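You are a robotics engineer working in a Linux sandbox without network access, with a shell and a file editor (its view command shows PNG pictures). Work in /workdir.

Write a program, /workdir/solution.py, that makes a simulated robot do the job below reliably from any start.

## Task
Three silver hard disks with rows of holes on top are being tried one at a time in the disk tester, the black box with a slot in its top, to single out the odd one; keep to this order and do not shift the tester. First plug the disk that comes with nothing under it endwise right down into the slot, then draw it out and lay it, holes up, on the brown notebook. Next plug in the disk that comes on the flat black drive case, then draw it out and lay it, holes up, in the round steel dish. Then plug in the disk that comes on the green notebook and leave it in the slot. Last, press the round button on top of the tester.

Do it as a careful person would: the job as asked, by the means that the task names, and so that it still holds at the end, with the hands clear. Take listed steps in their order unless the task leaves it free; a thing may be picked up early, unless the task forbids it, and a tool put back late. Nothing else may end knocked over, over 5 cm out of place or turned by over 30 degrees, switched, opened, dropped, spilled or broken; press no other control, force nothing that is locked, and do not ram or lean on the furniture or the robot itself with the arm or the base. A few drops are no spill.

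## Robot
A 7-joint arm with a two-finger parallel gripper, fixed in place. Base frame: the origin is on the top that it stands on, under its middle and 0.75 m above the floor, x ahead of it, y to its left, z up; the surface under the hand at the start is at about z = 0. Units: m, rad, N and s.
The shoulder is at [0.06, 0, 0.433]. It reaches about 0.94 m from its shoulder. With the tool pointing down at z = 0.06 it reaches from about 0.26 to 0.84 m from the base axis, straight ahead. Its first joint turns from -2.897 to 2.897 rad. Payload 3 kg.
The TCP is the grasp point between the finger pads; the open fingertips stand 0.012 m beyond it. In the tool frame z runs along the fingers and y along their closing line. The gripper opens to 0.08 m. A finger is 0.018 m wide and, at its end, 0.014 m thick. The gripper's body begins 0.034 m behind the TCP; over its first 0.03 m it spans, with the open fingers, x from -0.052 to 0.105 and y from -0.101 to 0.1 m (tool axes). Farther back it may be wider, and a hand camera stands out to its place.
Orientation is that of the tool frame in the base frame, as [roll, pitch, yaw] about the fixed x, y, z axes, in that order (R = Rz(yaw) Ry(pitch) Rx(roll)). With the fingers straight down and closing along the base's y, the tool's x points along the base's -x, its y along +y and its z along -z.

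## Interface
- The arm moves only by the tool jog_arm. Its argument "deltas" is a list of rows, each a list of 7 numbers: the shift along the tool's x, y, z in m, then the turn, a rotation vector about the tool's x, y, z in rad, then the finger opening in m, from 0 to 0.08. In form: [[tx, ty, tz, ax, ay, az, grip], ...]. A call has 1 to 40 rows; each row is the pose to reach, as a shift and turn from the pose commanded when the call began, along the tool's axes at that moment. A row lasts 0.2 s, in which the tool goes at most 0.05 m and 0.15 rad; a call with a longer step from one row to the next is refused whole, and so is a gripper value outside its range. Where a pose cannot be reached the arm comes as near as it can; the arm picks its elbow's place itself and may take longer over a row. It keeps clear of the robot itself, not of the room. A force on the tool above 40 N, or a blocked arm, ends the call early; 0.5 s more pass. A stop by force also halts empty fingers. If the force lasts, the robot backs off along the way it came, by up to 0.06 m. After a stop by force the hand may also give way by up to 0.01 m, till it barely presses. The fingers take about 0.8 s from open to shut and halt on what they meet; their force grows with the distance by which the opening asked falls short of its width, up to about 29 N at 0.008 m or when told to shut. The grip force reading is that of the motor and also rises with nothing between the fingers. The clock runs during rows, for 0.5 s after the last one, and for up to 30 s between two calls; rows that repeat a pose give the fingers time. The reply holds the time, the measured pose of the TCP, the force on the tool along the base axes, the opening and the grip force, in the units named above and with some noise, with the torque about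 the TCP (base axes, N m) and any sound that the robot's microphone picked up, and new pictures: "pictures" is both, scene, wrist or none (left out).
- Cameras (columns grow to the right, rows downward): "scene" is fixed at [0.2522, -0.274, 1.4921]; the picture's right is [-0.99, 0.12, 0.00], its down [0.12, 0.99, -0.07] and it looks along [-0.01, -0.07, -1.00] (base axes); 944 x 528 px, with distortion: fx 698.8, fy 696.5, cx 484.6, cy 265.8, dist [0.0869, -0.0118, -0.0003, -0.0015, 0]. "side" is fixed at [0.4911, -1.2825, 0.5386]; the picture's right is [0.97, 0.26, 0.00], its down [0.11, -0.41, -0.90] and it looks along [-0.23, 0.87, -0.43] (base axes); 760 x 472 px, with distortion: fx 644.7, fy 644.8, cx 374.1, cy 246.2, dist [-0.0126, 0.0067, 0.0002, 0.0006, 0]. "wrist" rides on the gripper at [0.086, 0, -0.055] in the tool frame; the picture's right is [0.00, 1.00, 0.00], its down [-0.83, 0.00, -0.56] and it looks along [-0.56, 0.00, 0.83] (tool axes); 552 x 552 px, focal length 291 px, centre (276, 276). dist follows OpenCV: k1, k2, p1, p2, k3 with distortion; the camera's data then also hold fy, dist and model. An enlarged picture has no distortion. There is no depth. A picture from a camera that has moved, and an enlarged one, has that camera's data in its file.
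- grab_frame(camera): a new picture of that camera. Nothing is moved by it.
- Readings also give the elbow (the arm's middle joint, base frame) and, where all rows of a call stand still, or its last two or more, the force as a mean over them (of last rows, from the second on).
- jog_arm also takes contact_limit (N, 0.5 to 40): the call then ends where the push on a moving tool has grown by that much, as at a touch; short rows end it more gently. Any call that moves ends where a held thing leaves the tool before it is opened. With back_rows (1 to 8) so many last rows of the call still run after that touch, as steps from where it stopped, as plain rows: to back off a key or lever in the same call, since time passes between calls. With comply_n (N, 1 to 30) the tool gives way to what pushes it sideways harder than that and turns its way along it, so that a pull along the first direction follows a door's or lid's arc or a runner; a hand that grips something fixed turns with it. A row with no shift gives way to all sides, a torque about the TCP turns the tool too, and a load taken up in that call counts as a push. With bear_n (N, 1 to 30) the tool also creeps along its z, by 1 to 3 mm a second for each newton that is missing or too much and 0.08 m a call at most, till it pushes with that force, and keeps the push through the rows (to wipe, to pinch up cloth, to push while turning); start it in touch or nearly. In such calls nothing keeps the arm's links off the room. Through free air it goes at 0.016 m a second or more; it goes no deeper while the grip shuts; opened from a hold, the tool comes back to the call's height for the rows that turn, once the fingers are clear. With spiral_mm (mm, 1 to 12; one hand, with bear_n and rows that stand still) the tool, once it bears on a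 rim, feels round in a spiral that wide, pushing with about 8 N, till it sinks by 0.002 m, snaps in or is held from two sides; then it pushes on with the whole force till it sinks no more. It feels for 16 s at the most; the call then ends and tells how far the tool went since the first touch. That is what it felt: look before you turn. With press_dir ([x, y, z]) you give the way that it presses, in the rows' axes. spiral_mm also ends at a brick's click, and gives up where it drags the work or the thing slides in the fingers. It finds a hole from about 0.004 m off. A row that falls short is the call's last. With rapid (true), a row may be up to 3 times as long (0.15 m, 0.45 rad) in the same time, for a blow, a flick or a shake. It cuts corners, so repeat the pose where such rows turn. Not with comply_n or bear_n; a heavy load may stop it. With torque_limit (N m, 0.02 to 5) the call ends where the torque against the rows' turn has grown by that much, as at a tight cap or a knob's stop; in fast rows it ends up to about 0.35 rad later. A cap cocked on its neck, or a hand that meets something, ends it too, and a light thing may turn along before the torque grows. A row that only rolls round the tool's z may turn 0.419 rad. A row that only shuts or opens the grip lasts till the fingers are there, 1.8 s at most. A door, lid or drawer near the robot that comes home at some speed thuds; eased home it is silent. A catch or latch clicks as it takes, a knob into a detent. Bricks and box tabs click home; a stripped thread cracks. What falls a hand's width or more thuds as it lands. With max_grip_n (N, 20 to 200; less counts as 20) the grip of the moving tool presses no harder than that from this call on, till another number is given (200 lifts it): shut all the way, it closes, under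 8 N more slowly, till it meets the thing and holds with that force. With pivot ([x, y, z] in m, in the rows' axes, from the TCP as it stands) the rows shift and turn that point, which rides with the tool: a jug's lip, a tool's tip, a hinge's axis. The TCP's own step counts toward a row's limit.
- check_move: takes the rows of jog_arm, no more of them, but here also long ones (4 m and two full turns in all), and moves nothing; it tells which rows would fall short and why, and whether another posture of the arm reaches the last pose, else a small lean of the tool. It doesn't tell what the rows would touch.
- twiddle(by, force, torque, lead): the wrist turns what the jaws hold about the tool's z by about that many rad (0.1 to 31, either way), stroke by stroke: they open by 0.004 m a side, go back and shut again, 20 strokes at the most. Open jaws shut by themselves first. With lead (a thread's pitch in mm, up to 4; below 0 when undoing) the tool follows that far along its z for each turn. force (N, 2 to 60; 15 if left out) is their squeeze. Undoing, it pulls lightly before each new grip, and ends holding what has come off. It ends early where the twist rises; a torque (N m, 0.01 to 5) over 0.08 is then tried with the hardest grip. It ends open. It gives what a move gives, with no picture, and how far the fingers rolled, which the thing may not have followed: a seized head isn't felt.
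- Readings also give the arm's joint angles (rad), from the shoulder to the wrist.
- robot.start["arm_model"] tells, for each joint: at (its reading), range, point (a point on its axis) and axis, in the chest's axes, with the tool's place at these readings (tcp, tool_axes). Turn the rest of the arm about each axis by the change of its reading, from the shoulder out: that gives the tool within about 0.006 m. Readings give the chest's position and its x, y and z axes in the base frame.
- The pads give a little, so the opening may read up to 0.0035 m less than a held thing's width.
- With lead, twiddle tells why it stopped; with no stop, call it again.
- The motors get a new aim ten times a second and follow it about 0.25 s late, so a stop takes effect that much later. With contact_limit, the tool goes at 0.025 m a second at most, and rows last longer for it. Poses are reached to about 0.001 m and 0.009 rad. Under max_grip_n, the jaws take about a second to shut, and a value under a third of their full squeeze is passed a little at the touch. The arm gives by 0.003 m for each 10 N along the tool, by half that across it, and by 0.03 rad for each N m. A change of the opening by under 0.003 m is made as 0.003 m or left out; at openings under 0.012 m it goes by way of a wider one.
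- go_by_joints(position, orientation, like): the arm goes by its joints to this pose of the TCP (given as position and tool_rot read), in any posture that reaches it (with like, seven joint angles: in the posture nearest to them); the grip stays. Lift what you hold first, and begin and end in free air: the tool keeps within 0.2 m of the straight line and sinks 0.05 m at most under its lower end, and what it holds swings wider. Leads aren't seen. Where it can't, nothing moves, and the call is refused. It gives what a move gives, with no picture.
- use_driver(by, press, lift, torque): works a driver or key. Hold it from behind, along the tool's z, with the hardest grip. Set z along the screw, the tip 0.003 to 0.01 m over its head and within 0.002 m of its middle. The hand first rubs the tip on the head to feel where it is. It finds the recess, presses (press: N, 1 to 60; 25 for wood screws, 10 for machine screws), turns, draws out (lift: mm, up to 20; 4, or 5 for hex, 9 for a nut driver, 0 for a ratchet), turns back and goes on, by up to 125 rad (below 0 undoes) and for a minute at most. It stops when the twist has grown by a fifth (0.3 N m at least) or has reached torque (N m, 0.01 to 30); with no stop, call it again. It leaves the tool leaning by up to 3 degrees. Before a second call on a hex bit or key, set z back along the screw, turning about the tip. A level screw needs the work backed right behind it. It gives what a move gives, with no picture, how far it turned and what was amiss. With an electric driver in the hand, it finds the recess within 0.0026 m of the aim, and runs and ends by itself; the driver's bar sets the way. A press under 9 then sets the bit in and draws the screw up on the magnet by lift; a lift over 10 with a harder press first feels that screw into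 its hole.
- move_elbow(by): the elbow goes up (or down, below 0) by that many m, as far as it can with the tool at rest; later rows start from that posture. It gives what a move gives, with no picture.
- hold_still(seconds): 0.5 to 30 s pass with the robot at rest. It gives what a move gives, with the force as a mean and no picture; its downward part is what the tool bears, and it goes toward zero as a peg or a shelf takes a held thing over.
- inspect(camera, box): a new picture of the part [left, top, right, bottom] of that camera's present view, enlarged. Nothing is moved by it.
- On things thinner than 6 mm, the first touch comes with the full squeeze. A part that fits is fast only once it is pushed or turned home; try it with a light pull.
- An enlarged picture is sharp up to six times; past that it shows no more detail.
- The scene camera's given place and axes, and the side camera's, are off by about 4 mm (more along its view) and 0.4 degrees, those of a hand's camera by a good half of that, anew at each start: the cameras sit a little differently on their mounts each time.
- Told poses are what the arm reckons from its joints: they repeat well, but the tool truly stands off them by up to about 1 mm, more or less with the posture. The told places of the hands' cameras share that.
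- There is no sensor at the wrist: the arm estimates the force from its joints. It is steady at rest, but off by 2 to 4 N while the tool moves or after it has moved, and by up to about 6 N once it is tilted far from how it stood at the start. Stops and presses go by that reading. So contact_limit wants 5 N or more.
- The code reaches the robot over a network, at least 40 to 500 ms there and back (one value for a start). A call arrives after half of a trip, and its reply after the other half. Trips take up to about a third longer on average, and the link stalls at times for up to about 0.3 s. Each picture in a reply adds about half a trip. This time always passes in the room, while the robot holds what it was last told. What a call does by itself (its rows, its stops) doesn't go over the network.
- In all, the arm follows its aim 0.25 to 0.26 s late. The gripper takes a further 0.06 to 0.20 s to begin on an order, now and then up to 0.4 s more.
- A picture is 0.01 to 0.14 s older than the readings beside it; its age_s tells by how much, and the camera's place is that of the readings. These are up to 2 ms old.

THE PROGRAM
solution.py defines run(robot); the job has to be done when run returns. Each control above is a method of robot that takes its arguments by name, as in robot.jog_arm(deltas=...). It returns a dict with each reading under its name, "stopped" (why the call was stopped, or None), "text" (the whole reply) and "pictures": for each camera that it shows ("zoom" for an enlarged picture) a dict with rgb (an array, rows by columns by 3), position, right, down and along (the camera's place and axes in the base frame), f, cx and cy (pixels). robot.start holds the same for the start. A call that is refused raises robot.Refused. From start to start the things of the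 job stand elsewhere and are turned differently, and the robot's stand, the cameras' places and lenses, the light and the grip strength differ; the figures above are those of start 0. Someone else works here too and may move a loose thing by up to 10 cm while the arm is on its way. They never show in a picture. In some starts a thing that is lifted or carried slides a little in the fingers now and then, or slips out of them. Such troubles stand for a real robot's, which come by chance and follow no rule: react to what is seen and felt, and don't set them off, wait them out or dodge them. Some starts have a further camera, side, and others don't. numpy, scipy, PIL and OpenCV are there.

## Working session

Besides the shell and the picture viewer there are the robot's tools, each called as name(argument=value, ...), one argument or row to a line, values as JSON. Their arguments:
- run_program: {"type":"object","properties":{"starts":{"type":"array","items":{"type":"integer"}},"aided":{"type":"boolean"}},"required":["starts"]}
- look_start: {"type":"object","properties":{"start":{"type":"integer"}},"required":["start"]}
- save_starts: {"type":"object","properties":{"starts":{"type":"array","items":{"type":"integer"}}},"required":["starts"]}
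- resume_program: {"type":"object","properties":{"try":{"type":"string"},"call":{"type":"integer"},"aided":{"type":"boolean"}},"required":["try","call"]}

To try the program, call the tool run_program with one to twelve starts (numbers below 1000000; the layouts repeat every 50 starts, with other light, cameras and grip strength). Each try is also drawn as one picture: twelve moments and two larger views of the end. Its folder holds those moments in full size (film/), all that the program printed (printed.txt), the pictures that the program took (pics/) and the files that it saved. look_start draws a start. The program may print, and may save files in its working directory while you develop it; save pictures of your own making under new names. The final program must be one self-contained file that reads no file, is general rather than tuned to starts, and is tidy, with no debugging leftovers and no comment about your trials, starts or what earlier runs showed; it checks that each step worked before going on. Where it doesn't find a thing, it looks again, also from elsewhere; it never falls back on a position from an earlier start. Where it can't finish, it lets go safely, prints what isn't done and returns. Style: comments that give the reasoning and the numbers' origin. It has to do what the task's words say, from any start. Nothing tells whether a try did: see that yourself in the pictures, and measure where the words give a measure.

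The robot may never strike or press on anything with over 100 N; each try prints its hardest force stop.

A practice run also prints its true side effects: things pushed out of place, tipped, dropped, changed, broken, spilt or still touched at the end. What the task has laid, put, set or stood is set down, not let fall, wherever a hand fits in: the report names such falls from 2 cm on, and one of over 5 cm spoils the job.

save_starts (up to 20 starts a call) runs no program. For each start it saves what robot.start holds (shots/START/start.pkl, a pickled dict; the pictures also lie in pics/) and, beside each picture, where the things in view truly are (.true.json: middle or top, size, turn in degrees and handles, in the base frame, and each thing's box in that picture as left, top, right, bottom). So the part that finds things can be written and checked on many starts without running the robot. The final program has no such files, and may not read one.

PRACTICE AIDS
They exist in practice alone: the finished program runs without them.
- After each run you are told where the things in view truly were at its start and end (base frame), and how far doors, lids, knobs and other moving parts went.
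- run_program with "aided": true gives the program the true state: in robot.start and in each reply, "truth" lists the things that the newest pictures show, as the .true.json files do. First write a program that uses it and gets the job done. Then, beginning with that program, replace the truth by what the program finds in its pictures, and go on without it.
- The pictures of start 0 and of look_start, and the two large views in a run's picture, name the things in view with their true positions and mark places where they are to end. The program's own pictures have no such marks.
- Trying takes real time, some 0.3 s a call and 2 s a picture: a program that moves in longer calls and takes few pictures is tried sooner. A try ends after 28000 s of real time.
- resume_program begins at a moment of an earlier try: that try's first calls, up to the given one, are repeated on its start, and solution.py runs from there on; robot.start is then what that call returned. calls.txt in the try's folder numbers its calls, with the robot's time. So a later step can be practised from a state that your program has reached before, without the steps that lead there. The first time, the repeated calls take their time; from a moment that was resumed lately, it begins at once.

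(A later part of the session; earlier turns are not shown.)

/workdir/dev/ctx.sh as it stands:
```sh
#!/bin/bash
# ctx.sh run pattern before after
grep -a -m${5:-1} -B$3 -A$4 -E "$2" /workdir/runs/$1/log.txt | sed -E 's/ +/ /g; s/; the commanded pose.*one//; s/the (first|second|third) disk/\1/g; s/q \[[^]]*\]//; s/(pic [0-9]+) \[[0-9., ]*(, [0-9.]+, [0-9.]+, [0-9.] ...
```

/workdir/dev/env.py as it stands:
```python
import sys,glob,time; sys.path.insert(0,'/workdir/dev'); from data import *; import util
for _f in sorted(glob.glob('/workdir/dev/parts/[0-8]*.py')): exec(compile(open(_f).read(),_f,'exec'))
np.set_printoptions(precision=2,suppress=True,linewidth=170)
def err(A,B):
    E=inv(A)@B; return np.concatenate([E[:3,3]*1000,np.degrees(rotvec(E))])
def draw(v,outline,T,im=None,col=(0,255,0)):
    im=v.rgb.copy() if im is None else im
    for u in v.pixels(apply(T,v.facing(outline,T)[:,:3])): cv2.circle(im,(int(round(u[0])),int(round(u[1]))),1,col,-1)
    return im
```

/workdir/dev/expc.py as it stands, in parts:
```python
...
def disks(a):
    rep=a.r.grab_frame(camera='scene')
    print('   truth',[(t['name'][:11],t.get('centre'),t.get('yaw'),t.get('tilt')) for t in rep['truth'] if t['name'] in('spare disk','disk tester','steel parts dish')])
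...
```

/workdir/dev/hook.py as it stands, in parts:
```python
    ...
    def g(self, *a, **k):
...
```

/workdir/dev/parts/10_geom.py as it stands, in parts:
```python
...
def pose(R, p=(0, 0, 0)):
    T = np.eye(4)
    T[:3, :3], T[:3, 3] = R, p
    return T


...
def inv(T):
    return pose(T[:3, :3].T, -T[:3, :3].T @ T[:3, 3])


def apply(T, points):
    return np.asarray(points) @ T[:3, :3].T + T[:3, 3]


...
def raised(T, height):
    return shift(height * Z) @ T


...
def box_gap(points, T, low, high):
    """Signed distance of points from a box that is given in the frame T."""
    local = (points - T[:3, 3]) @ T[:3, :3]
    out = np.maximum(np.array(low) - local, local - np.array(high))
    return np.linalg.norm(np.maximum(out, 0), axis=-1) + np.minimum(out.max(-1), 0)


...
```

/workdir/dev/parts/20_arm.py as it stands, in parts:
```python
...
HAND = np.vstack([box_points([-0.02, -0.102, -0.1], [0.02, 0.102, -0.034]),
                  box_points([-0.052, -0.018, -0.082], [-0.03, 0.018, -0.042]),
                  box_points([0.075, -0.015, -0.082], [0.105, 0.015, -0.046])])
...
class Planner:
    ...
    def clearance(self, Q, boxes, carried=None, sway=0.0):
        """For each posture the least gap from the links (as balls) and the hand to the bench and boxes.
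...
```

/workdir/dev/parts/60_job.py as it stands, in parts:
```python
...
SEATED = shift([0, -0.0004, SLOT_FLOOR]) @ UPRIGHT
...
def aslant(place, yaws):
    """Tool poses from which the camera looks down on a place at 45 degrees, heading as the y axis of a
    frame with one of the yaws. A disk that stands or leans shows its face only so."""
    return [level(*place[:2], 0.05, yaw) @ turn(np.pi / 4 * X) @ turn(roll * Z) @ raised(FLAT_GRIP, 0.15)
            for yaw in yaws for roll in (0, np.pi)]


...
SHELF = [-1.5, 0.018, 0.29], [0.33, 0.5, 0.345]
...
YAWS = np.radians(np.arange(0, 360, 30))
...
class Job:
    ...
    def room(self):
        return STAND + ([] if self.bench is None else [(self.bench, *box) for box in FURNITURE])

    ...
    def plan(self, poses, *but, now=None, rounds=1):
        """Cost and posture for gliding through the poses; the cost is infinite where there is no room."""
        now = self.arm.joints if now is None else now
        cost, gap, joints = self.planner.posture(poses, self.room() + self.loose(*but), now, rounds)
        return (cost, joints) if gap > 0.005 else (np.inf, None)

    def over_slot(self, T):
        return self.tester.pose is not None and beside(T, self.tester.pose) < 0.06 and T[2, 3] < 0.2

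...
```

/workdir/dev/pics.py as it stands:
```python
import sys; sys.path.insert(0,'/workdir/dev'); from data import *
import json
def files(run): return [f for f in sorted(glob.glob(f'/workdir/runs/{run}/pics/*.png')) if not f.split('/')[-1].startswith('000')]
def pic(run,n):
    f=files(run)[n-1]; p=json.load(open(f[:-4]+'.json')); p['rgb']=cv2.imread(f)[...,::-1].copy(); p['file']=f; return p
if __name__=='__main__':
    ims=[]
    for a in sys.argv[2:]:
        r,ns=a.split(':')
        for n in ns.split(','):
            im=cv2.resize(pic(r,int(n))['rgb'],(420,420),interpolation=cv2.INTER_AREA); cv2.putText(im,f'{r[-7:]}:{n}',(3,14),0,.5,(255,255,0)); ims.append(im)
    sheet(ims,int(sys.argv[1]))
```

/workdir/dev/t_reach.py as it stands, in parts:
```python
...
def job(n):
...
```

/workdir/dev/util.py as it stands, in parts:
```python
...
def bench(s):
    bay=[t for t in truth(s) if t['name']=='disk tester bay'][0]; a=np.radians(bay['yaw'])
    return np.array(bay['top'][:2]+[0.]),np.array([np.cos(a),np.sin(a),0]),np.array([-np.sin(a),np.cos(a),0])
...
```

run_program(
  starts=[65,50,56,53],
  aided=true,
)

```text
start 65: the program ran to its end; ended at 2675 s after 1226 calls; force stops 0; side effects: spare disk was dropped, not set down; spare disk was let fall 11 cm into its place; picture: runs/042_start65/film.png
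truly, at the start (base frame, m): spare disk middle [0.279, -0.216, 0.005], turned 45.0 degrees; disk tester bay top [0.693, 0.057, 0.02], turned -45.0 degrees; brown notebook middle [0.328, -0.038, 0.004], turned -57.0 degrees; spare disk middle [0.386, -0.322, 0.021], turned 45.0 degrees; steel parts dish middle [0.766, -0.196, 0.021], turned 57.0 degrees; spare disk middle [0.506, -0.442, 0.012], turned 45.0 degrees; test button middle [0.695, 0.009, 0.055], slid to -0.0 (shut 0.0, open 0.002); usb stick middle [0.587, 0.29, 0.328], turned 15.0 degrees; speaker volume knob middle [0.448, 0.307, 0.222], turned to 0.0 degrees (shut 0.0, open 270.0); black power adapter middle [0.542, 0.189, 0.039], turned -45.0 degrees; paint brush middle [0.721, 0.227, 0.331], turned 41.0 degrees; power strip middle [0.539, 0.185, 0.021], turned -45.0 degrees; disk tester cord middle [0.619, 0.16, 0.031]; small white plug middle [0.435, 0.18, 0.004], turned 109.0 degrees; usb stick middle [0.672, 0.318, 0.328], turned 55.0 degrees; disk tester middle [0.686, 0.05, 0.028], turned -45.0 degrees
truly, at the end (base frame, m): spare disk middle [0.638, -0.124, 0.005], turned 150.0 degrees; disk tester bay top [0.693, 0.057, 0.02], turned -45.0 degrees; brown notebook middle [0.328, -0.038, 0.004], turned -57.0 degrees; spare disk middle [0.386, -0.322, 0.021], turned 45.0 degrees; steel parts dish middle [0.766, -0.196, 0.021], turned 57.0 degrees; spare disk middle [0.506, -0.442, 0.012], turned 45.0 degrees; test button middle [0.695, 0.01, 0.055], slid to -0.0 (shut 0.0, open 0.002); disk tester middle [0.686, 0.05, 0.028], turned -45.0 degrees; disk tester cord middle [0.619, 0.16, 0.031]; laptop battery middle [0.58, -0.268, 0.009], turned -40.0 degrees; black power adapter middle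 [0.542, 0.189, 0.039], turned -45.0 degrees; power strip middle [0.539, 0.186, 0.021], turned -45.0 degrees; brown notebook cover middle [0.328, -0.038, 0.008], turned to -0.0 degrees (shut 0.0, open 180.0); sponge middle [0.82, 0.128, 0.339]; power strip switch middle [0.603, 0.25, 0.045], turned to -12.0 degrees (shut -12.0, open 12.0); small white plug middle [0.435, 0.18, 0.004], turned 109.0 degrees
truly, parts that move: test button slides from 0 (shut) to 2 (open) mm: -0 at the start, -0 to -0 on the way, -0 at the end; speaker volume knob turns from 0 (shut) to 270 (open) degrees: 0 at the start, 0 to 0 on the way, 0 at the end; brown notebook cover turns from 0 (shut) to 180 (open) degrees: -0 at the start, -0 to -0 on the way, -0 at the end; green notebook cover turns from 0 (shut) to 180 (open) degrees: -0 at the start, -0 to -0 on the way, -0 at the end; power strip switch turns from -12 (shut) to 12 (open) degrees: -12 at the start, -12 to -12 on the way, -12 at the end
Trouble: injected.
Trouble: injected.
Trouble: the disk slipped out of the fingers.
Trouble: injected.
Trouble: the disk slipped out of the fingers.
Trouble: injected.
Trouble: the disk slipped out of the fingers.
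Trouble: injected.
Trouble: injected.
Trouble: injected.
Trouble: the first disk is not where it was.
Trouble: the first disk is not where it was.
Trouble: the first disk is nowhere to be seen.
Trouble: the first disk is not where it was.
Trouble: the first disk is not where it was.
Trouble: injected.
Trouble: injected.
Trouble: the disk slipped out of the fingers.
Trouble: injected.
FAILED at step 5

start 50: the program ran to its end; ended at 3486 s after 1348 calls; force stops 2, the hardest at 45 N; side effects: spare disk was let fall 4 cm into its place; picture: runs/042_start50/film.png
truly, at the start (base frame, m): spare disk middle [0.045, -0.3, 0.005], turned 0.0 degrees; disk tester bay top [0.53, -0.4, 0.02], turned -90.0 degrees; brown notebook middle [0.196, -0.181, 0.004], turned 32.0 degrees; spare disk middle [0.045, -0.45, 0.021], turned 0.0 degrees; steel parts dish middle [0.569, -0.628, 0.021], turned 39.0 degrees; spare disk middle [0.045, -0.62, 0.012], turned 0.0 degrees; test button middle [0.498, -0.435, 0.055], slid to -0.0 (shut 0.0, open 0.002); usb stick middle [0.62, -0.16, 0.328], turned -30.0 degrees; speaker volume knob middle [0.534, -0.05, 0.222], turned to 0.0 degrees (shut 0.0, open 270.0); black power adapter middle [0.517, -0.2, 0.039], turned -90.0 degrees; paint brush middle [0.67, -0.3, 0.331], turned -4.0 degrees; power strip middle [0.512, -0.2, 0.021], turned -90.0 degrees; disk tester cord middle [0.551, -0.275, 0.031]; usb stick middle [0.7, -0.2, 0.328], turned 10.0 degrees; small white plug middle [0.434, -0.131, 0.004], turned 64.0 degrees; power strip switch middle [0.604, -0.2, 0.045], turned to -12.0 degrees (shut -12.0, open 12.0)
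truly, at the end (base frame, m): spare disk middle [0.527, -0.403, 0.079], turned 31.0 degrees; disk tester bay top [0.53, -0.4, 0.02], turned -90.0 degrees; brown notebook middle [0.196, -0.181, 0.004], turned 32.0 degrees; spare disk middle [0.045, -0.45, 0.021], turned 0.0 degrees; steel parts dish middle [0.569, -0.628, 0.021], turned 39.0 degrees; spare disk middle [0.045, -0.62, 0.012], turned 0.0 degrees; test button middle [0.498, -0.435, 0.055], slid to -0.0 (shut 0.0, open 0.002); disk tester middle [0.52, -0.4, 0.028], turned -90.0 degrees; laptop battery middle [0.22, -0.55, 0.009], turned -85.0 degrees; disk tester cord middle [0.551, -0.275, 0.031]; black power adapter middle [0.517, -0.2, 0.039], turned -90.0 degrees; power strip middle [0.512, -0.2, 0.021], turned -90.0 degrees; sponge middle [0.67, -0.44, 0.339]; power strip switch middle [0.604, -0.2, 0.045], turned to -12.0 degrees (shut -12.0, open 12.0); small white plug middle [0.434, -0.131, 0.004], turned 64.0 degrees; paint brush middle [0.67, -0.3, 0.331], turned -4.0 degrees
truly, parts that move: test button slides from 0 (shut) to 2 (open) mm: -0 at the start, -0 to -0 on the way, -0 at the end; speaker volume knob turns from 0 (shut) to 270 (open) degrees: 0 at the start, 0 to 0 on the way, 0 at the end; power strip switch turns from -12 (shut) to 12 (open) degrees: -12 at the start, -12 to -12 on the way, -12 at the end; brown notebook cover turns from 0 (shut) to 180 (open) degrees: -0 at the start, -0 to -0 on the way, -0 at the end; green notebook cover turns from 0 (shut) to 180 (open) degrees: -0 at the start, -0 to -0 on the way, -0 at the end; bottom left parts cabinet drawer slides from 0 (shut) to 125 (open) mm: 0 at the start, 0 to 0 on the way, 0 at the end
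Trouble: injected.
Trouble: injected.
Trouble: injected.
Trouble: injected.
Trouble: injected.
Trouble: injected.
Trouble: injected.
Trouble: the first disk is nowhere to be seen.
Trouble: the first disk is nowhere to be seen.
Trouble: the first disk is nowhere to be seen.
Trouble: the first disk is nowhere to be seen.
Trouble: the first disk is nowhere to be seen.
Trouble: the first disk is nowhere to be seen.
Trouble: the first disk is nowhere to be seen.
Trouble: the first disk is not where it was.
FAILED at step 5

start 56: the program ran to its end; ended at 1179 s after 640 calls; force stops 0; side effects: none; picture: runs/042_start56/film.png
truly, at the start (base frame, m): spare disk middle [0.35, 0.045, 0.005], turned 90.0 degrees; disk tester bay top [0.45, 0.53, 0.02], turned 0.0 degrees; brown notebook middle [0.265, 0.232, 0.004], turned -62.0 degrees; spare disk middle [0.5, 0.045, 0.021], turned 90.0 degrees; steel parts dish middle [0.64, 0.375, 0.021], turned 171.0 degrees; spare disk middle [0.67, 0.045, 0.012], turned 90.0 degrees; test button middle [0.485, 0.498, 0.055], slid to -0.0 (shut 0.0, open 0.002); external drive middle [0.5, 0.05, 0.008], turned 0.0 degrees; laptop battery middle [0.6, 0.22, 0.009], turned 5.0 degrees; brown notebook cover middle [0.265, 0.232, 0.008], turned to -0.0 degrees (shut 0.0, open 180.0); green notebook cover middle [0.68, 0.03, 0.007], turned to -0.0 degrees (shut 0.0, open 180.0); green notebook middle [0.68, 0.03, 0.003], turned 0.0 degrees; disk tester middle [0.45, 0.52, 0.028], turned 0.0 degrees
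truly, at the end (base frame, m): spare disk middle [0.686, 0.34, 0.028], turned 120.0 degrees; disk tester bay top [0.45, 0.53, 0.02], turned 0.0 degrees; brown notebook middle [0.265, 0.232, 0.004], turned -62.0 degrees; spare disk middle [0.5, 0.045, 0.021], turned 90.0 degrees; steel parts dish middle [0.684, 0.343, 0.021], turned 169.0 degrees; spare disk middle [0.67, 0.045, 0.012], turned 90.0 degrees; test button middle [0.485, 0.498, 0.055], slid to -0.0 (shut 0.0, open 0.002); laptop battery middle [0.6, 0.22, 0.009], turned 5.0 degrees; green notebook cover middle [0.68, 0.03, 0.007], turned to -0.0 degrees (shut 0.0, open 180.0); green notebook middle [0.68, 0.03, 0.003], turned 0.0 degrees; disk tester middle [0.45, 0.52, 0.028], turned 0.0 degrees; external drive middle [0.5, 0.05, 0.008], turned 0.0 degrees; disk tester cord middle [0.325, 0.551, 0.031]; brown notebook cover middle [0.265, 0.232, 0.008], turned to -0.0 degrees (shut 0.0, open 180.0)
truly, parts that move: test button slides from 0 (shut) to 2 (open) mm: -0 at the start, -0 to -0 on the way, -0 at the end; brown notebook cover turns from 0 (shut) to 180 (open) degrees: -0 at the start, -0 to -0 on the way, -0 at the end; green notebook cover turns from 0 (shut) to 180 (open) degrees: -0 at the start, -0 to -0 on the way, -0 at the end; speaker volume knob turns from 0 (shut) to 270 (open) degrees: 0 at the start, 0 to 0 on the way, 0 at the end; power strip switch turns from -12 (shut) to 12 (open) degrees: -12 at the start, -12 to -12 on the way, -12 at the end
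Trouble: injected.
Trouble: injected.
Trouble: injected.
Trouble: the disk slipped out of the fingers.
Trouble: injected.
Trouble: injected.

start 53: the program ran to its end; ended at 1872 s after 1035 calls; force stops 0; side effects: spare disk was dropped, not set down; picture: runs/042_start53/film.png
truly, at the start (base frame, m): spare disk middle [0.279, -0.216, 0.005], turned 45.0 degrees; disk tester bay top [0.693, 0.057, 0.02], turned -45.0 degrees; brown notebook middle [0.302, -0.01, 0.004], turned -88.0 degrees; spare disk middle [0.386, -0.322, 0.021], turned 45.0 degrees; steel parts dish middle [0.644, -0.151, 0.021], turned -135.0 degrees; spare disk middle [0.506, -0.442, 0.012], turned 45.0 degrees; test button middle [0.695, 0.009, 0.055], slid to -0.0 (shut 0.0, open 0.002); usb stick middle [0.587, 0.29, 0.328], turned 15.0 degrees; speaker volume knob middle [0.448, 0.307, 0.222], turned to 0.0 degrees (shut 0.0, open 270.0); paint brush middle [0.721, 0.227, 0.331], turned 41.0 degrees; black power adapter middle [0.542, 0.189, 0.039], turned -45.0 degrees; brown notebook cover middle [0.302, -0.011, 0.008], turned to -0.0 degrees (shut 0.0, open 180.0); sponge middle [0.82, 0.128, 0.339]; usb stick middle [0.672, 0.318, 0.328], turned 55.0 degrees; disk tester cord middle [0.619, 0.16, 0.031]; power strip middle [0.539, 0.185, 0.021], turned -45.0 degrees
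truly, at the end (base frame, m): spare disk middle [0.642, -0.147, 0.026], turned -63.0 degrees; disk tester bay top [0.694, 0.057, 0.02], turned -44.0 degrees; brown notebook middle [0.302, -0.01, 0.004], turned -88.0 degrees; spare disk middle [0.385, -0.322, 0.021], turned 45.0 degrees; steel parts dish middle [0.643, -0.15, 0.021], turned -138.0 degrees; spare disk middle [0.506, -0.442, 0.012], turned 45.0 degrees; test button middle [0.696, 0.01, 0.055], slid to -0.0 (shut 0.0, open 0.002); laptop battery middle [0.58, -0.268, 0.009], turned -40.0 degrees; disk tester middle [0.686, 0.05, 0.028], turned -44.0 degrees; disk tester cord middle [0.619, 0.16, 0.031]; external drive middle [0.389, -0.319, 0.008], turned -45.0 degrees; black power adapter middle [0.542, 0.189, 0.039], turned -45.0 degrees; power strip middle [0.539, 0.185, 0.021], turned -45.0 degrees; brown notebook cover middle [0.302, -0.011, 0.008], turned to -0.0 degrees (shut 0.0, open 180.0); green notebook cover middle [0.503, -0.46, 0.007], turned to -0.0 degrees (shut 0.0, open 180.0); green notebook middle [0.502, -0.459, 0.003], turned -45.0 degrees
truly, parts that move: test button slides from 0 (shut) to 2 (open) mm: -0 at the start, -0 to -0 on the way, -0 at the end; speaker volume knob turns from 0 (shut) to 270 (open) degrees: 0 at the start, 0 to 0 on the way, 0 at the end; brown notebook cover turns from 0 (shut) to 180 (open) degrees: -0 at the start, -0 to -0 on the way, -0 at the end; green notebook cover turns from 0 (shut) to 180 (open) degrees: -0 at the start, -0 to -0 on the way, -0 at the end; power strip switch turns from -12 (shut) to 12 (open) degrees: -12 at the start, -12 to -12 on the way, -12 at the end
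Trouble: injected.
Trouble: injected.
Trouble: injected.
Trouble: injected.
Trouble: the disk slipped out of the fingers.
Trouble: injected.
Trouble: the disk slipped out of the fingers.
Trouble: injected.
Trouble: injected.
Trouble: injected.
Trouble: the disk slipped out of the fingers.
Trouble: injected.
Trouble: the disk slipped out of the fingers.
Trouble: injected.
Trouble: injected.
Trouble: injected.
Trouble: injected.
Trouble: injected.
```

```bash
cd /workdir; for d in runs/042_start*; do echo == $d; grep -a -E "novelties" $d/log.txt | sed -E 's/ +/ /g; s/array//g; s/tilt [0-9.]+\//t/g; s/<<<//g; s/.*\] \[.err/err/' | cut -c1-90 | head -14; done; W=170 dev/ctx.sh 042_start50 "nowhere" 48 1 | cut -c1-140 | grep -v travel
```

```text
== runs/042_start50
err [ 5.9 -45.7 -21. ] t90 ', 'err [ 1.9 54.3 -21. ] t90 ']
err [ -6.8 -28.5 23. ] t7 ', 'err [ 93.2 -28.5 23. ] t7 ']
err [ 0.4 -29.9 23. ] t7 ', 'err [-79.6 30.1 23. ] t7 ']
err [ -6.1 -20.4 22. ] t0 ', 'err [ 53.9 -100.4 22. ] t0 ']
err [ -6.4 -19.1 22. ] t0 ', 'err [ 73.6 -79.1 22. ] t0 ']
err [ 1.4 -41.2 -1. ] t90 ', 'err [-2.6 58.8 -1. ] t90 ']
err [ -3. -17.7 30. ] t0 ', 'err [ 37. -109.7 30. ] t0 ']
err [ 8.9 -0.6 -44. ] t86 ', 'err [ 20.9 -100.6 -44. ] t86 ']
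err [ 8.9 -0.6 -44. ] t85 ', 'err [ 20.9 -100.6 -44. ] t85 ']
err [ 8.9 -0.6 -44. ] t85 ', 'err [-51.1 99.4 -44. ] t85 ']
err [ 8.9 -0.6 -44. ] t85 ', 'err [ 20.9 -100.6 -44. ] t85 ']
err [ 8.9 -0.6 -44. ] t85 ', 'err [ 20.9 -100.6 -44. ] t85 ']
err [ 8.9 -0.6 -44. ] t85 ', 'err [ 20.9 -100.6 -44. ] t85 ']
err [ 8.9 -0.6 -44. ] t85 ', 'err [ 20.9 -100.6 -44. ] t85 ']
== runs/042_start53
err [-89.9 207.7 30. ] t0 ', 'err [-125.9 -28.3 30. ] t0 ']
err [ 3.4 -7.9 30. ] t0 ', 'err [ 83.4 -67.9 30. ] t0 ']
err [ 5.3 -5.9 30. ] t0 ', 'err [ 181.3 -165.9 30. ] t0 ']
err [11.9 -7.6 26. ] t4 ', 'err [-240.1 -23.6 26. ] t4 ']
err [ 9.8 0.2 25. ] t5 ', 'err [ 9.8 -99.8 25. ] t5 ']
err [44.8 -4.2 -1. ] t90 ', 'err [-55.2 -0.2 -1. ] t90 ']
err [14.1 -6.5 30. ] t0 ', 'err [220.1 263.5 23. ] t0 ']
err [10.4 -9.1 30. ] t180 ', 'err [202.4 252.9 23. ] t0 ']
err [ 6.7 -7.7 30. ] t180 ', 'err [310.7 -51.7 30. ] t180 ']
err [ -0.7 -23.7 22. ] t14 ', 'err [27.3 72.3 22. ] t14 ']
err [ 2.9 1.1 30. ] t0 ', 'err [ 82.9 -58.9 30. ] t0 ']
err [22.3 8.1 30. ] t0 ', 'err [-41.7 128.1 30. ] t0 ']
err [19.1 2.9 30. ] t0 ', 'err [ 211.1 -125.1 30. ] t0 ']
err [ 10.8 -12.6 30. ] t0 ', 'err [-313.2 -0.6 30. ] t0 ']
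== runs/042_start56
err [ 2.9 2.7 -21. ] t90 ', 'err [102.9 6.7 -21. ] t90 ']
err [13.8 8.1 -1. ] t90 ', 'err [ 93.8 -51.9 -1. ] t90 ']
err [-1. -7.7 30. ] t180 ', 'err [39. 84.3 30. ] t180 ']
err [ 1.6 -19. 30. ] t180 ', 'err [29.6 77. 30. ] t180 ']
err [ 12.7 12.6 -21. ] t90 ', 'err [100.7 -35.4 -21. ] t90 ']
err [ 13.5 12.5 -21. ] t90 ', 'err [101.5 -35.5 -21. ] t90 ']
err [ -6.8 -5. -45. ] t90 ', 'err [197.2 -69. -45. ] t90 ']
err [ -6.8 -2. -46. ] t85 ', 'err [193.2 -70. -46. ] t85 ']
err [-4.4 10. -1. ] t90 ', 'err [95.6 14. -1. ] t90 ']
err [-1.5 -3.7 30. ] t0 ', 'err [26.5 92.3 30. ] t0 ']
err [-1.9 -1.9 30. ] t0 ', 'err [ 78.1 -61.9 30. ] t0 ']
err [ 4.7 7.5 30. ] t0 ', 'err [132.7 35.5 30. ] t0 ']
== runs/042_start65
err [ 6.3 6.5 -21. ] t90 ', 'err [-273.7 158.5 -21. ] t90 ']
err [ 10.5 0.7 -21. ] t90 ', 'err [-273.5 148.7 -21. ] t90 ']
err [ 10.4 2.1 -21. ] t90 ', 'err [-185.6 -33.9 -21. ] t90 ']
err [ 10.2 0.7 -21. ] t90 ', 'err [-269.8 148.7 -21. ] t90 ']
err [ 6.1 1.5 -21. ] t90 ', 'err [-293.9 149.5 -21. ] t90 ']
err [ -1. -15.2 22. ] t0 ', 'err [-221. 64.8 22. ] t0 ']
err [-0.8 -7.6 22. ] t0 ', 'err [-136.8 -131.6 22. ] t0 ']
err [-12. -8.7 30. ] t0 ', 'err [-12. 91.3 30. ] t0 ']
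err [-7.3 1.4 30. ] t0 ', 'err [-339.3 93.4 30. ] t0 ']
err [ -2.4 9.2 -45. ] t86 ', 'err [-110.4 41.2 -45. ] t86 ']
err [ -2.4 9.2 -45. ] t86 ', 'err [-106.4 45.2 -45. ] t86 ']
err [ -1.9 6.8 -45. ] t86 ', 'err [ 94.1 34.8 -45. ] t86 ']
err [ -1.9 6.8 -45. ] t86 ', 'err [-121.9 54.8 -45. ] t86 ']
err [ -2.2 7.6 -45. ] t86 ', 'err [ 93.8 35.6 -45. ] t86 ']
[396 678] visit failed
[396 678] visit failed
[399 683] search first wrist pic 110 [.., 0.65, 0.61, 0.57] []
[401 695] search first wrist pic 111 [.., 0.58, 0.52, 0.49] []
[401 695] visit failed
[401 695] visit failed
[401 695] visit failed
[403 708] search first wrist pic 112 [.., 0.54, 0.59, 0.57] []
[405 719] search first wrist pic 113 [.., 0.44, 0.44, 0.55] []
[412 719] search first scene pic 120 [.., 0.35, 0.26, 0.42] []
[422 742] search first scene pic 127 [.., 0.4, 0.4, 0.5] []
[429 742] search first side pic 134 [.., 0.4, 0.47, 0.4] []
[430 742] search first wrist pic 135 [.., 0.52, 0.47, 0.48] []
[440 768] search first scene pic 142 [.., 0.58, 0.39, 0.51] []
[447 768] search first side pic 149 [.., 0.39, 0.43, 0.39] []
[448 768] search first wrist pic 150 [.., 0.51, 0.51, 0.45] []
[451 795] search first wrist pic 151 [.., 0.66, 0.65, 0.66] []
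[453 803] search first wrist pic 152 [.., 0.67, 0.4, 0.35] []
[455 814] search first wrist pic 153 [.., 0.33, 0.28, 0.39] []
[457 825] search first wrist pic 154 [.., 0.42, 0.38, 0.41] []
[461 840] search first wrist pic 155 [.., 0.43, 0.64, 0.22] []
[464 856] search first wrist pic 156 [.., 0.65, 0.48, 0.44] []
[468 869] search first wrist pic 157 [.., 0.69, 0.67, 0.65] []
[474 888] search first wrist pic 158 [.., 0.78, 0.41, 0.38] []
[479 907] search first wrist pic 159 [.., 0.35, 0.33, 0.4] []
[482 920] search first wrist pic 160 [.., 0.33, 0.11, 0.41] []
[486 935] search first wrist pic 161 [.., 0.4, 0.38, 0.41] []
[490 950] search first wrist pic 162 [.., 0.62, 0.46, 0.4] []
[494 965] search first wrist pic 163 [.., 0.35, 0.65, 0.49] []
[494 965] TROUBLE in find : first is nowhere to be seen pic 163 scores []
[494 965] recover
```

```bash
cd /workdir; grep -a -n -E "INJECT|novelties|TROUBLE" runs/042_start50/log.txt | sed -E 's/ +/ /g' | cut -c1-130 | sed -n 20,30p; grep -a -E "sight the first|search the first disk wrist.*\[\(" runs/042_start50/log.txt | tail -3 | cut -c1-250;  W=200 dev/ctx.sh 042_start65 "nowhere" 75 0 | grep -v -E "travel|\[\]$" | cut -c1-170 | head -30; python3 dev/pics.py 4 042_start50:108,109,110,111,112,113,160,161
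```

```text
257:[372 585] INJECT at [ -1.5 -1. 143.8] jog_arm
258:[372 585] TROUBLE in insert : injected pic 101 scores []
262:[380 596] novelties [array([ 536., -399., 40.]), array([ 548., -499., 40.])] ['err [ 8.9 -0.6 -44. ] tilt 0.0/86 <<<', 'err [ 
285:[396 678] novelties [array([ 536., -399., 40.]), array([ 548., -499., 40.])] ['err [ 8.9 -0.6 -44. ] tilt 0.0/85 <<<', 'err [ 
335:[494 965] TROUBLE in find : the first disk is nowhere to be seen pic 163 scores []
339:[499 980] novelties [array([ 536., -399., 40.]), array([ 476., -299., 40.])] ['err [ 8.9 -0.6 -44. ] tilt 0.0/85 <<<', 'err [-
350:[514 1033] TROUBLE in travel : the arm was stopped on its way pic 167 scores []
365:[533 1101] novelties [array([ 536., -399., 40.]), array([ 548., -499., 40.])] ['err [ 8.9 -0.6 -44. ] tilt 0.0/85 <<<', 'err [
415:[632 1366] TROUBLE in find : the first disk is nowhere to be seen pic 226 scores []
419:[637 1383] novelties [array([ 536., -399., 40.]), array([ 548., -499., 40.])] ['err [ 8.9 -0.6 -44. ] tilt 0.0/85 <<<', 'err [
442:[653 1471] novelties [array([ 536., -399., 40.]), array([ 548., -499., 40.])] ['err [ 8.9 -0.6 -44. ] tilt 0.0/85 <<<', 'err [
[355   561]    sight the first disk pic 97 0.65 moved 0.7 at [ -49.9 -306.2   53. ] err [-1.2 -0.9  0. ] tilt 90.0/90
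[358   564]    sight the first disk pic 98 0.79 moved 0.8 at [ -49.6 -305.9   53. ] err [-1.  -1.2  0. ] tilt 90.0/90
[1343  3469]    search the first disk wrist pic 593 [0.64, 0.65, 0.58, 0.61, 0.73, 0.59, 0.66, 0.66, 0.74, 0.73, 0.75, 0.71, 0.7, 0.73] -> [(0.74, [523.0, -398.0, 81.0], 'err [-3.7 -2.5  2. ] tilt 100.9/85')]
[691 1329] recover
[692 1334] find first
[696 1339] novelties [array([691., 65., 40.]), array([787., 93., 40.])] ['err [ -2.2 7.6 -45. ] tilt 0.0/86 <<<', 'err [ 93.8 35.6 -45. ] tilt 0.0/86 <<<']
[696 1339] visit failed
[700 1348] visit failed
[700 1348] visit failed
[702 1355] visit failed
[702 1355] visit failed
[702 1355] visit failed
[702 1355] visit failed
[713 1393] visit failed
[713 1393] visit failed
[720 1420] novelties [array([691., 65., 40.]), array([551., 285., 40.])] ['err [ -2.2 7.6 -45. ] tilt 0.0/86 <<<', 'err [-142.2 227.6 -45. ] tilt 0.0/86 <<<']
[720 1420] visit failed
[725 1431] visit failed
[725 1431] visit failed
[727 1442] visit failed
[731 1455] visit failed
[731 1455] visit failed
[762 1486] visit failed
```

View /tmp/m.png

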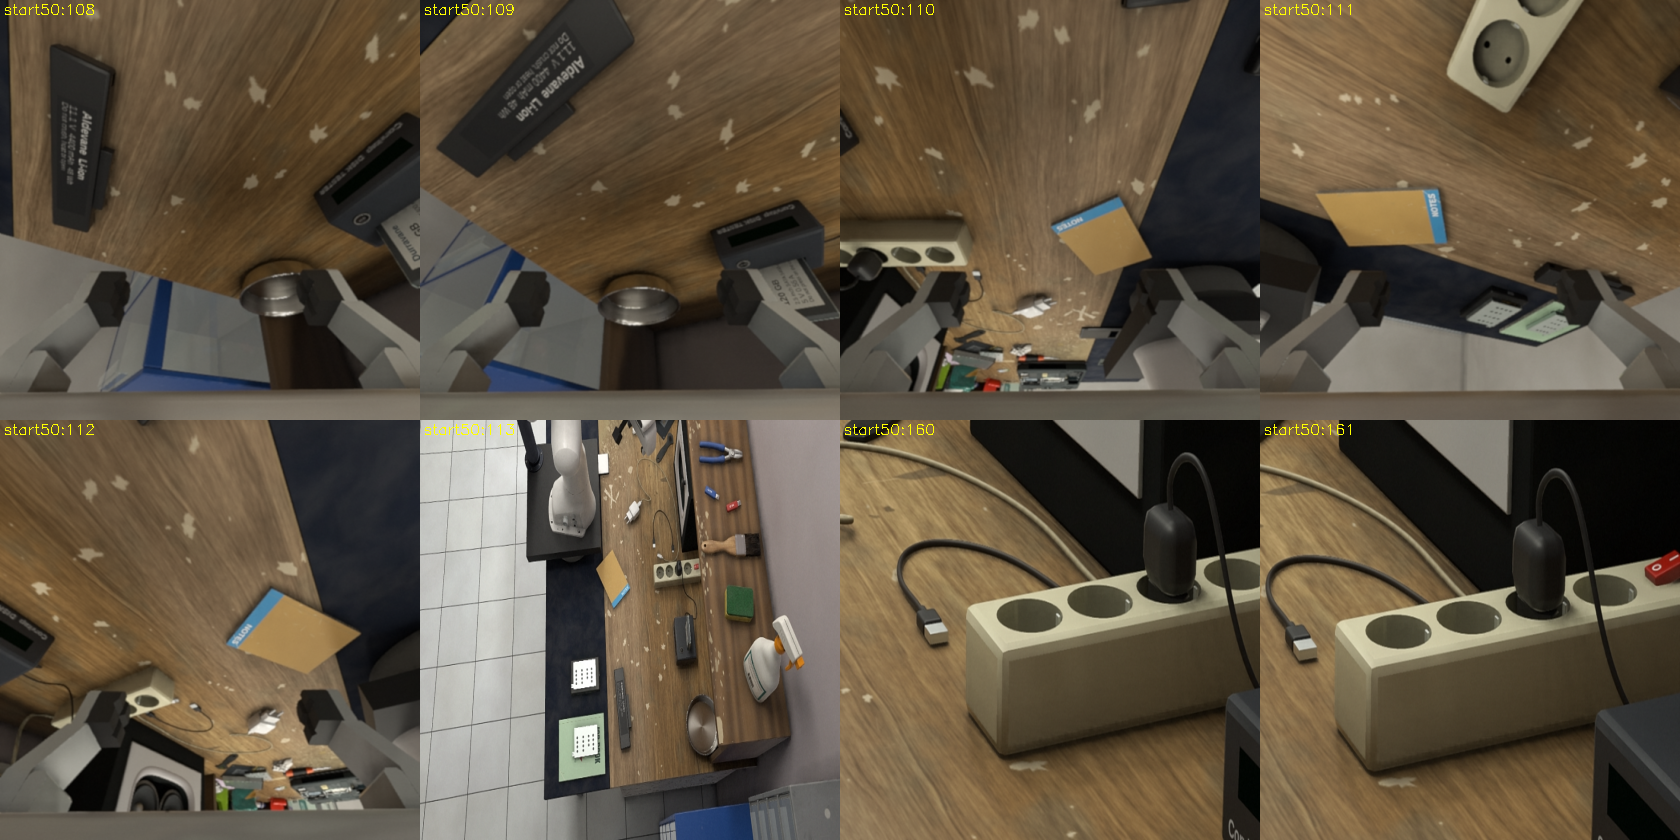

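```bash
cd /workdir; grep -a -B8 -A3 "passed its limit" runs/042_start50/log.txt | sed -E 's/ +/ /g; s/(pic [0-9]+) \[[0-9., ]*\]/\1/' | cut -c1-170; grep -a LINK runs/04[12]_start*/log.txt | cut -c1-120 | head; sed -n '370,376p;510,515p' runs/042_start50/calls.txt
```

```text
[499 980] visit failed
[499 980] visit failed
[502 986] travel [-49.1 -72.9 180.3] q [-0.7 0.4 -0. 2.4 0.1 0.3 -0.3] gap 34 
[503 986] search the first disk wrist pic 165 -> []
[504 999] travel [ -3.1 -84.7 181. ] q [-0.8 0.4 0. 2.3 0.3 0.4 -1. ] gap 59 
[505 999] search the first disk wrist pic 166 -> []
[508 1014] travel [-90.3 -75.3 168.4] q [-0.8 0.4 0. 2.3 1.3 0.6 0.7] gap 43 
[509 1014] search the first disk wrist pic 167 -> []
[514 1033] >> jog_arm stopped in row 4: the force on the tool passed its limit at 45 N (the readings are from after the stop); the commanded pose is now the measured one 
[514 1033] TROUBLE in travel : the arm was stopped on its way pic 167 scores []
[514 1033] visit failed
[514 1033] visit failed
--
[997 2488] visit failed
[997 2488] visit failed
[999 2494] travel [-48.6 -72.6 180.8] q [-0.7 0.4 -0. 2.4 0.1 0.3 -0.3] gap 35 
[1000 2494] search the first disk wrist pic 414 -> []
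[1001 2503] travel [ -2.5 -85.4 180.5] q [-0.8 0.4 0. 2.3 0.3 0.4 -1. ] gap 61 
[1002 2503] search the first disk wrist pic 415 -> []
[1005 2515] travel [-94.2 -76.1 167.3] q [-0.8 0.4 0. 2.3 1.3 0.6 0.7] gap 44 
[1006 2515] search the first disk wrist pic 416 -> []
[1011 2531] >> jog_arm stopped in row 4: the force on the tool passed its limit at 40 N (the readings are from after the stop); the commanded pose is now the measured one
[1011 2531] TROUBLE in travel : the arm was stopped on its way pic 416 scores []
[1011 2531] visit failed
[1011 2531] visit failed
runs/042_start65/log.txt:[1101  2458]    LINK <<< 30 [-0.6  0.9  0.6  2.   0.4  0.1  1.7]
runs/042_start65/log.txt:[1103  2460]    LINK <<< 29 [-0.6  0.9  0.6  2.   0.4  0.1  1.7]
370 583.8 s jog_arm
371 584.8 s jog_arm
372 586.0 s jog_arm
373 587.5 s jog_arm
374 589.9 s go_by_joints
375 591.4 s go_by_joints
376 593.0 s go_by_joints
510 1027.4 s go_by_joints
511 1029.3 s go_by_joints
512 1031.2 s go_by_joints
513 1032.6 s jog_arm
514 1035.4 s go_by_joints
515 1036.8 s go_by_joints
```

```bash
cd /workdir; cat > /tmp/d5.py <<'E'
exec(open('/workdir/dev/t_reach.py').read().split("if __name__")[0])
j=job(0); d=j.disks[0]; d.pose=raised(j.tester.pose@SEATED,.045); d.lost=True
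for k,yaws in enumerate(YAWS.reshape(4,3)):
    for T in aslant(np.array([.536,-.399,.04]),yaws):
        c,q=j.plan([T]); print(k,(apply(inv(j.bench),T[:3,3])*1000).round(),(j.bench[:3,:3].T@T[:3,2]).round(2),j.over_slot(T),round(c,1),None if q is None else q.round(1))
E
OMP_NUM_THREADS=1 python3 /tmp/d5.py; ls runs/042_start50/film; python3 dev/pics.py 3 042_start50:166,167,168
```

```text
0 [128.   6. 142.] [-0.99  0.   -0.14] False inf None
0 [ 91.   6. 179.] [-0.14 -0.   -0.99] False inf None
0 [110.  70. 142.] [-0.86 -0.5  -0.14] False inf None
0 [ 79.  52. 179.] [-0.12 -0.07 -0.99] False inf None
0 [ 63. 117. 142.] [-0.5  -0.86 -0.14] False inf None
0 [ 45.  86. 179.] [-0.07 -0.12 -0.99] False inf None
1 [ -1. 135. 142.] [-0.   -0.99 -0.14] False inf None
1 [ -1.  98. 179.] [ 0.   -0.14 -0.99] False inf None
1 [-65. 117. 142.] [ 0.5  -0.86 -0.14] False inf None
1 [-47.  86. 179.] [ 0.07 -0.12 -0.99] False inf None
1 [-112.   70.  142.] [ 0.86 -0.5  -0.14] False inf None
1 [-81.  52. 179.] [ 0.12 -0.07 -0.99] False inf None
2 [-130.    6.  142.] [ 0.99 -0.   -0.14] False inf None
2 [-93.   6. 179.] [ 0.14  0.   -0.99] False inf None
2 [-112.  -58.  142.] [ 0.86  0.5  -0.14] False 1.9 [-0.4  0.6  0.   2.5 -2.5  1.4 -0. ]
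2 [-81. -40. 179.] [ 0.12  0.07 -0.99] False inf None
2 [ -65. -105.  142.] [ 0.5   0.86 -0.14] False 1.4 [-1.8  0.9  0.7  2.5  2.5  1.2 -0.5]
2 [-47. -74. 179.] [ 0.07  0.12 -0.99] False 0.4 [-0.7  0.4  0.   2.4  0.1  0.3 -0.3]
3 [  -1. -123.  142.] [ 0.    0.99 -0.14] False 0.8 [-1.2  0.7 -0.   2.3  1.9  1.4  0.2]
3 [ -1. -86. 179.] [-0.    0.14 -0.99] False 0.4 [-0.9  0.4  0.1  2.3  0.2  0.4 -1. ]
3 [  63. -105.  142.] [-0.5   0.86 -0.14] False 0.8 [-1.3  0.9  0.   1.7  1.3  1.5  0.5]
3 [ 45. -74. 179.] [-0.07  0.12 -0.99] False 0.5 [-1.2  0.5  0.3  2.1 -0.   0.5 -1.4]
3 [110. -58. 142.] [-0.86  0.5  -0.14] False inf None
3 [ 79. -40. 179.] [-0.12  0.07 -0.99] False 4.5 [-1.3  0.7  0.4  1.8 -0.2  0.8 -1.8]
00_0s.png
01_210s.png
02_527s.png
03_1033s.png
04_1471s.png
05_1892s.png
06_2264s.png
07_2647s.png
08_2895s.png
09_3074s.png
10_3315s.png
11_3486s.png
```

View /workdir/runs/042_start50/film/03_1033s.png

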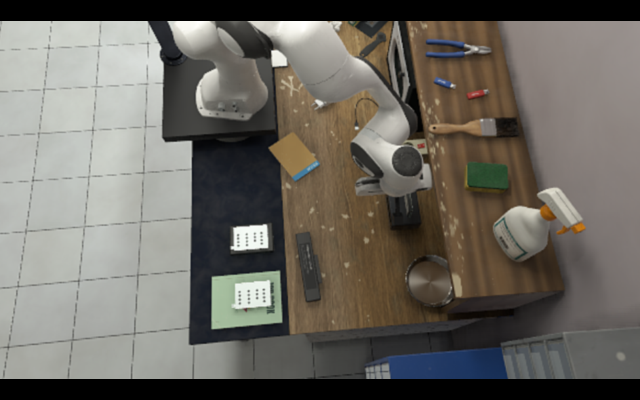

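```bash
cd /workdir; cat > /tmp/d5.py <<'E'
exec(open('/workdir/dev/t_reach.py').read().split("if __name__")[0])
j=job(0); d=j.disks[0]; d.pose=raised(j.tester.pose@SEATED,.045); d.lost=True
for k,yaws in enumerate(YAWS.reshape(4,3)):
    for T in aslant(np.array([.476,-.299,.04]),yaws):
        c,q=j.plan([T])
        if q is not None and j.over_slot(T):
            print(k,(apply(inv(j.bench),T[:3,3])*1000).round(),(j.bench[:3,:3].T@T[:3,:3]).T.round(2).tolist(),round(c,1),q.round(1),[round(j.planner.clearance(q,[b])[0]*1000) for b in j.room()])
            H=apply(inv(j.bench)@T,HAND); g=box_gap(H,np.eye(4),*SHELF); print(H[g.argmin()].round(3),HAND[g.argmin()],g.min())
E
OMP_NUM_THREADS=1 python3 /tmp/d5.py; grep -a -A12 "514  1033\] .*passed" runs/042_start50/log.txt | cut -c1-120 | tail -3; grep -a -A8 "1011  2531\] .*passed" runs/042_start50/log.txt | cut -c1-120 | tail -3
```

```text
0 [ -9. -54. 179.] [[0.99, -0.0, -0.14], [-0.0, -1.0, 0.0], [-0.14, -0.0, -0.99]] 4.4 [-1.   0.5  0.3  2.1 -0.1  0.7 -2.3] [210, 137, 9, 56, 146, 210, 210, 210, 176, 162, 198, 210]
[-0.01  0.05  0.28] [-0.02 -0.1  -0.1 ] 0.009496324275261647
[525  1060]    visit failed
[527  1074]    travel [-47.7 -74.8 180.2] q [-0.7  0.4 -0.   2.4  0.1  0.3 -0.3] gap 37 
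[528  1074]    search the first disk wrist pic 170 [0.6, 0.62, 0.44, 0.45, 0.46, 0.63, 0.63, 0.63, 0.63, 0.63, 0.6, 0.56
[1021  2558]    travel [ -60.8 -132.9  180.5] q [-0.8  0.3  0.   2.5  0.4  0.4 -1.7] gap 94 
[1022  2558]    search the first disk wrist pic 418 [0.29, 0.32, 0.29, 0.29, 0.41, 0.45, 0.41, 0.42, 0.4, 0.36, 0.39, 0.
[1022  2558]    visit failed
```

```bash
cd /workdir; cat > solution.py <<'E'
import numpy as np
def run(robot):
    s = robot.start
    print({k: s[k] for k in ('position', 'tool_rot', 'joint angles', 'force', 'ft_torque', 'stopped')})
    robot.grab_frame(camera='side'); robot.grab_frame(camera='scene'); robot.grab_frame(camera='wrist')
    robot.inspect(camera='side', box=[250, 100, 630, 336])
E
```

```text
(no output)
```

resume_program(
  try="042_start50",
  call=513,
)

```text
start 50: the program ran to its end; ended at 1047 s after 4 calls; force stops 1, the hardest at 40 N; side effects: none; picture: runs/043_start50/film.png
truly, at the start (base frame, m): spare disk middle [0.045, -0.3, 0.005], turned 0.0 degrees; disk tester bay top [0.53, -0.4, 0.02], turned -90.0 degrees; brown notebook middle [0.196, -0.181, 0.004], turned 32.0 degrees; spare disk middle [0.045, -0.45, 0.021], turned 0.0 degrees; steel parts dish middle [0.569, -0.628, 0.021], turned 39.0 degrees; spare disk middle [0.045, -0.62, 0.012], turned 0.0 degrees; test button middle [0.498, -0.435, 0.055], slid to -0.0 (shut 0.0, open 0.002); usb stick middle [0.62, -0.16, 0.328], turned -30.0 degrees; speaker volume knob middle [0.534, -0.05, 0.222], turned to 0.0 degrees (shut 0.0, open 270.0); black power adapter middle [0.517, -0.2, 0.039], turned -90.0 degrees; paint brush middle [0.67, -0.3, 0.331], turned -4.0 degrees; power strip middle [0.512,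 -0.2, 0.021], turned -90.0 degrees; disk tester cord middle [0.551, -0.275, 0.031]; usb stick middle [0.7, -0.2, 0.328], turned 10.0 degrees; small white plug middle [0.434, -0.131, 0.004], turned 64.0 degrees; power strip switch middle [0.604, -0.2, 0.045], turned to -12.0 degrees (shut -12.0, open 12.0)
truly, at the end (base frame, m): spare disk middle [0.667, -0.37, 0.005], turned 45.0 degrees; disk tester bay top [0.53, -0.4, 0.02], turned -90.0 degrees; brown notebook middle [0.192, -0.184, 0.004], turned 32.0 degrees; spare disk middle [0.045, -0.45, 0.021], turned 0.0 degrees; steel parts dish middle [0.569, -0.628, 0.021], turned 39.0 degrees; spare disk middle [0.045, -0.62, 0.012], turned 0.0 degrees; test button middle [0.498, -0.435, 0.055], slid to -0.0 (shut 0.0, open 0.002); disk tester middle [0.52, -0.4, 0.028], turned -90.0 degrees; disk tester cord middle [0.551, -0.275, 0.031]; black power adapter middle [0.517, -0.2, 0.039], turned -90.0 degrees; power strip middle [0.512, -0.2, 0.021], turned -90.0 degrees; sponge middle [0.67, -0.44, 0.339]; power strip switch middle [0.604, -0.2, 0.045], turned to -12.0 degrees (shut -12.0, open 12.0); paint brush middle [0.67, -0.3, 0.331], turned -4.0 degrees; usb stick middle [0.62, -0.16, 0.328], turned -30.0 degrees; power strip cord middle [0.706, -0.213, 0.042]
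truly, parts that move: test button slides from 0 (shut) to 2 (open) mm: -0 at the start, -0 to -0 on the way, -0 at the end; speaker volume knob turns from 0 (shut) to 270 (open) degrees: 0 at the start, 0 to 0 on the way, 0 at the end; power strip switch turns from -12 (shut) to 12 (open) degrees: -12 at the start, -12 to -12 on the way, -12 at the end; brown notebook cover turns from 0 (shut) to 180 (open) degrees: -0 at the start, -0 to -0 on the way, -0 at the end; green notebook cover turns from 0 (shut) to 180 (open) degrees: -0 at the start, -0 to -0 on the way, -0 at the end; bottom left parts cabinet drawer slides from 0 (shut) to 125 (open) mm: 0 at the start, 0 to 0 on the way, 0 at the end
{'position': [0.463, -0.3911, 0.1785], 'tool_rot': [-3.138, 0.141, -1.574], 'joint angles': [-1.016, 0.497, 0.225, 2.096, -0.01, 0.658, -2.372], 'force': [-0.2, 2.1, 1.8], 'ft_torque': [-0.39, -0.07, -0.09], 'stopped': 'stopped in row 4: the force on the tool passed its limit at 40 N (the readings are from after the stop); the commanded pose is now the measured one'}
```

```bash
cd /workdir; ls runs/043_start50/pics/*.png; python3 - <<'E'
import cv2,glob,numpy as np
f=sorted(glob.glob('/workdir/runs/043_start50/pics/*.png'))
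a=[cv2.imread(x) for x in f if 'side' in x or 'zoom' in x]
cv2.imwrite('/tmp/m.png',np.vstack([cv2.resize(x,(900,560)) for x in a[-2:]]))
E
```

```text
runs/043_start50/pics/571_side.png
runs/043_start50/pics/572_scene.png
runs/043_start50/pics/573_wrist.png
runs/043_start50/pics/574_zoom.png
```

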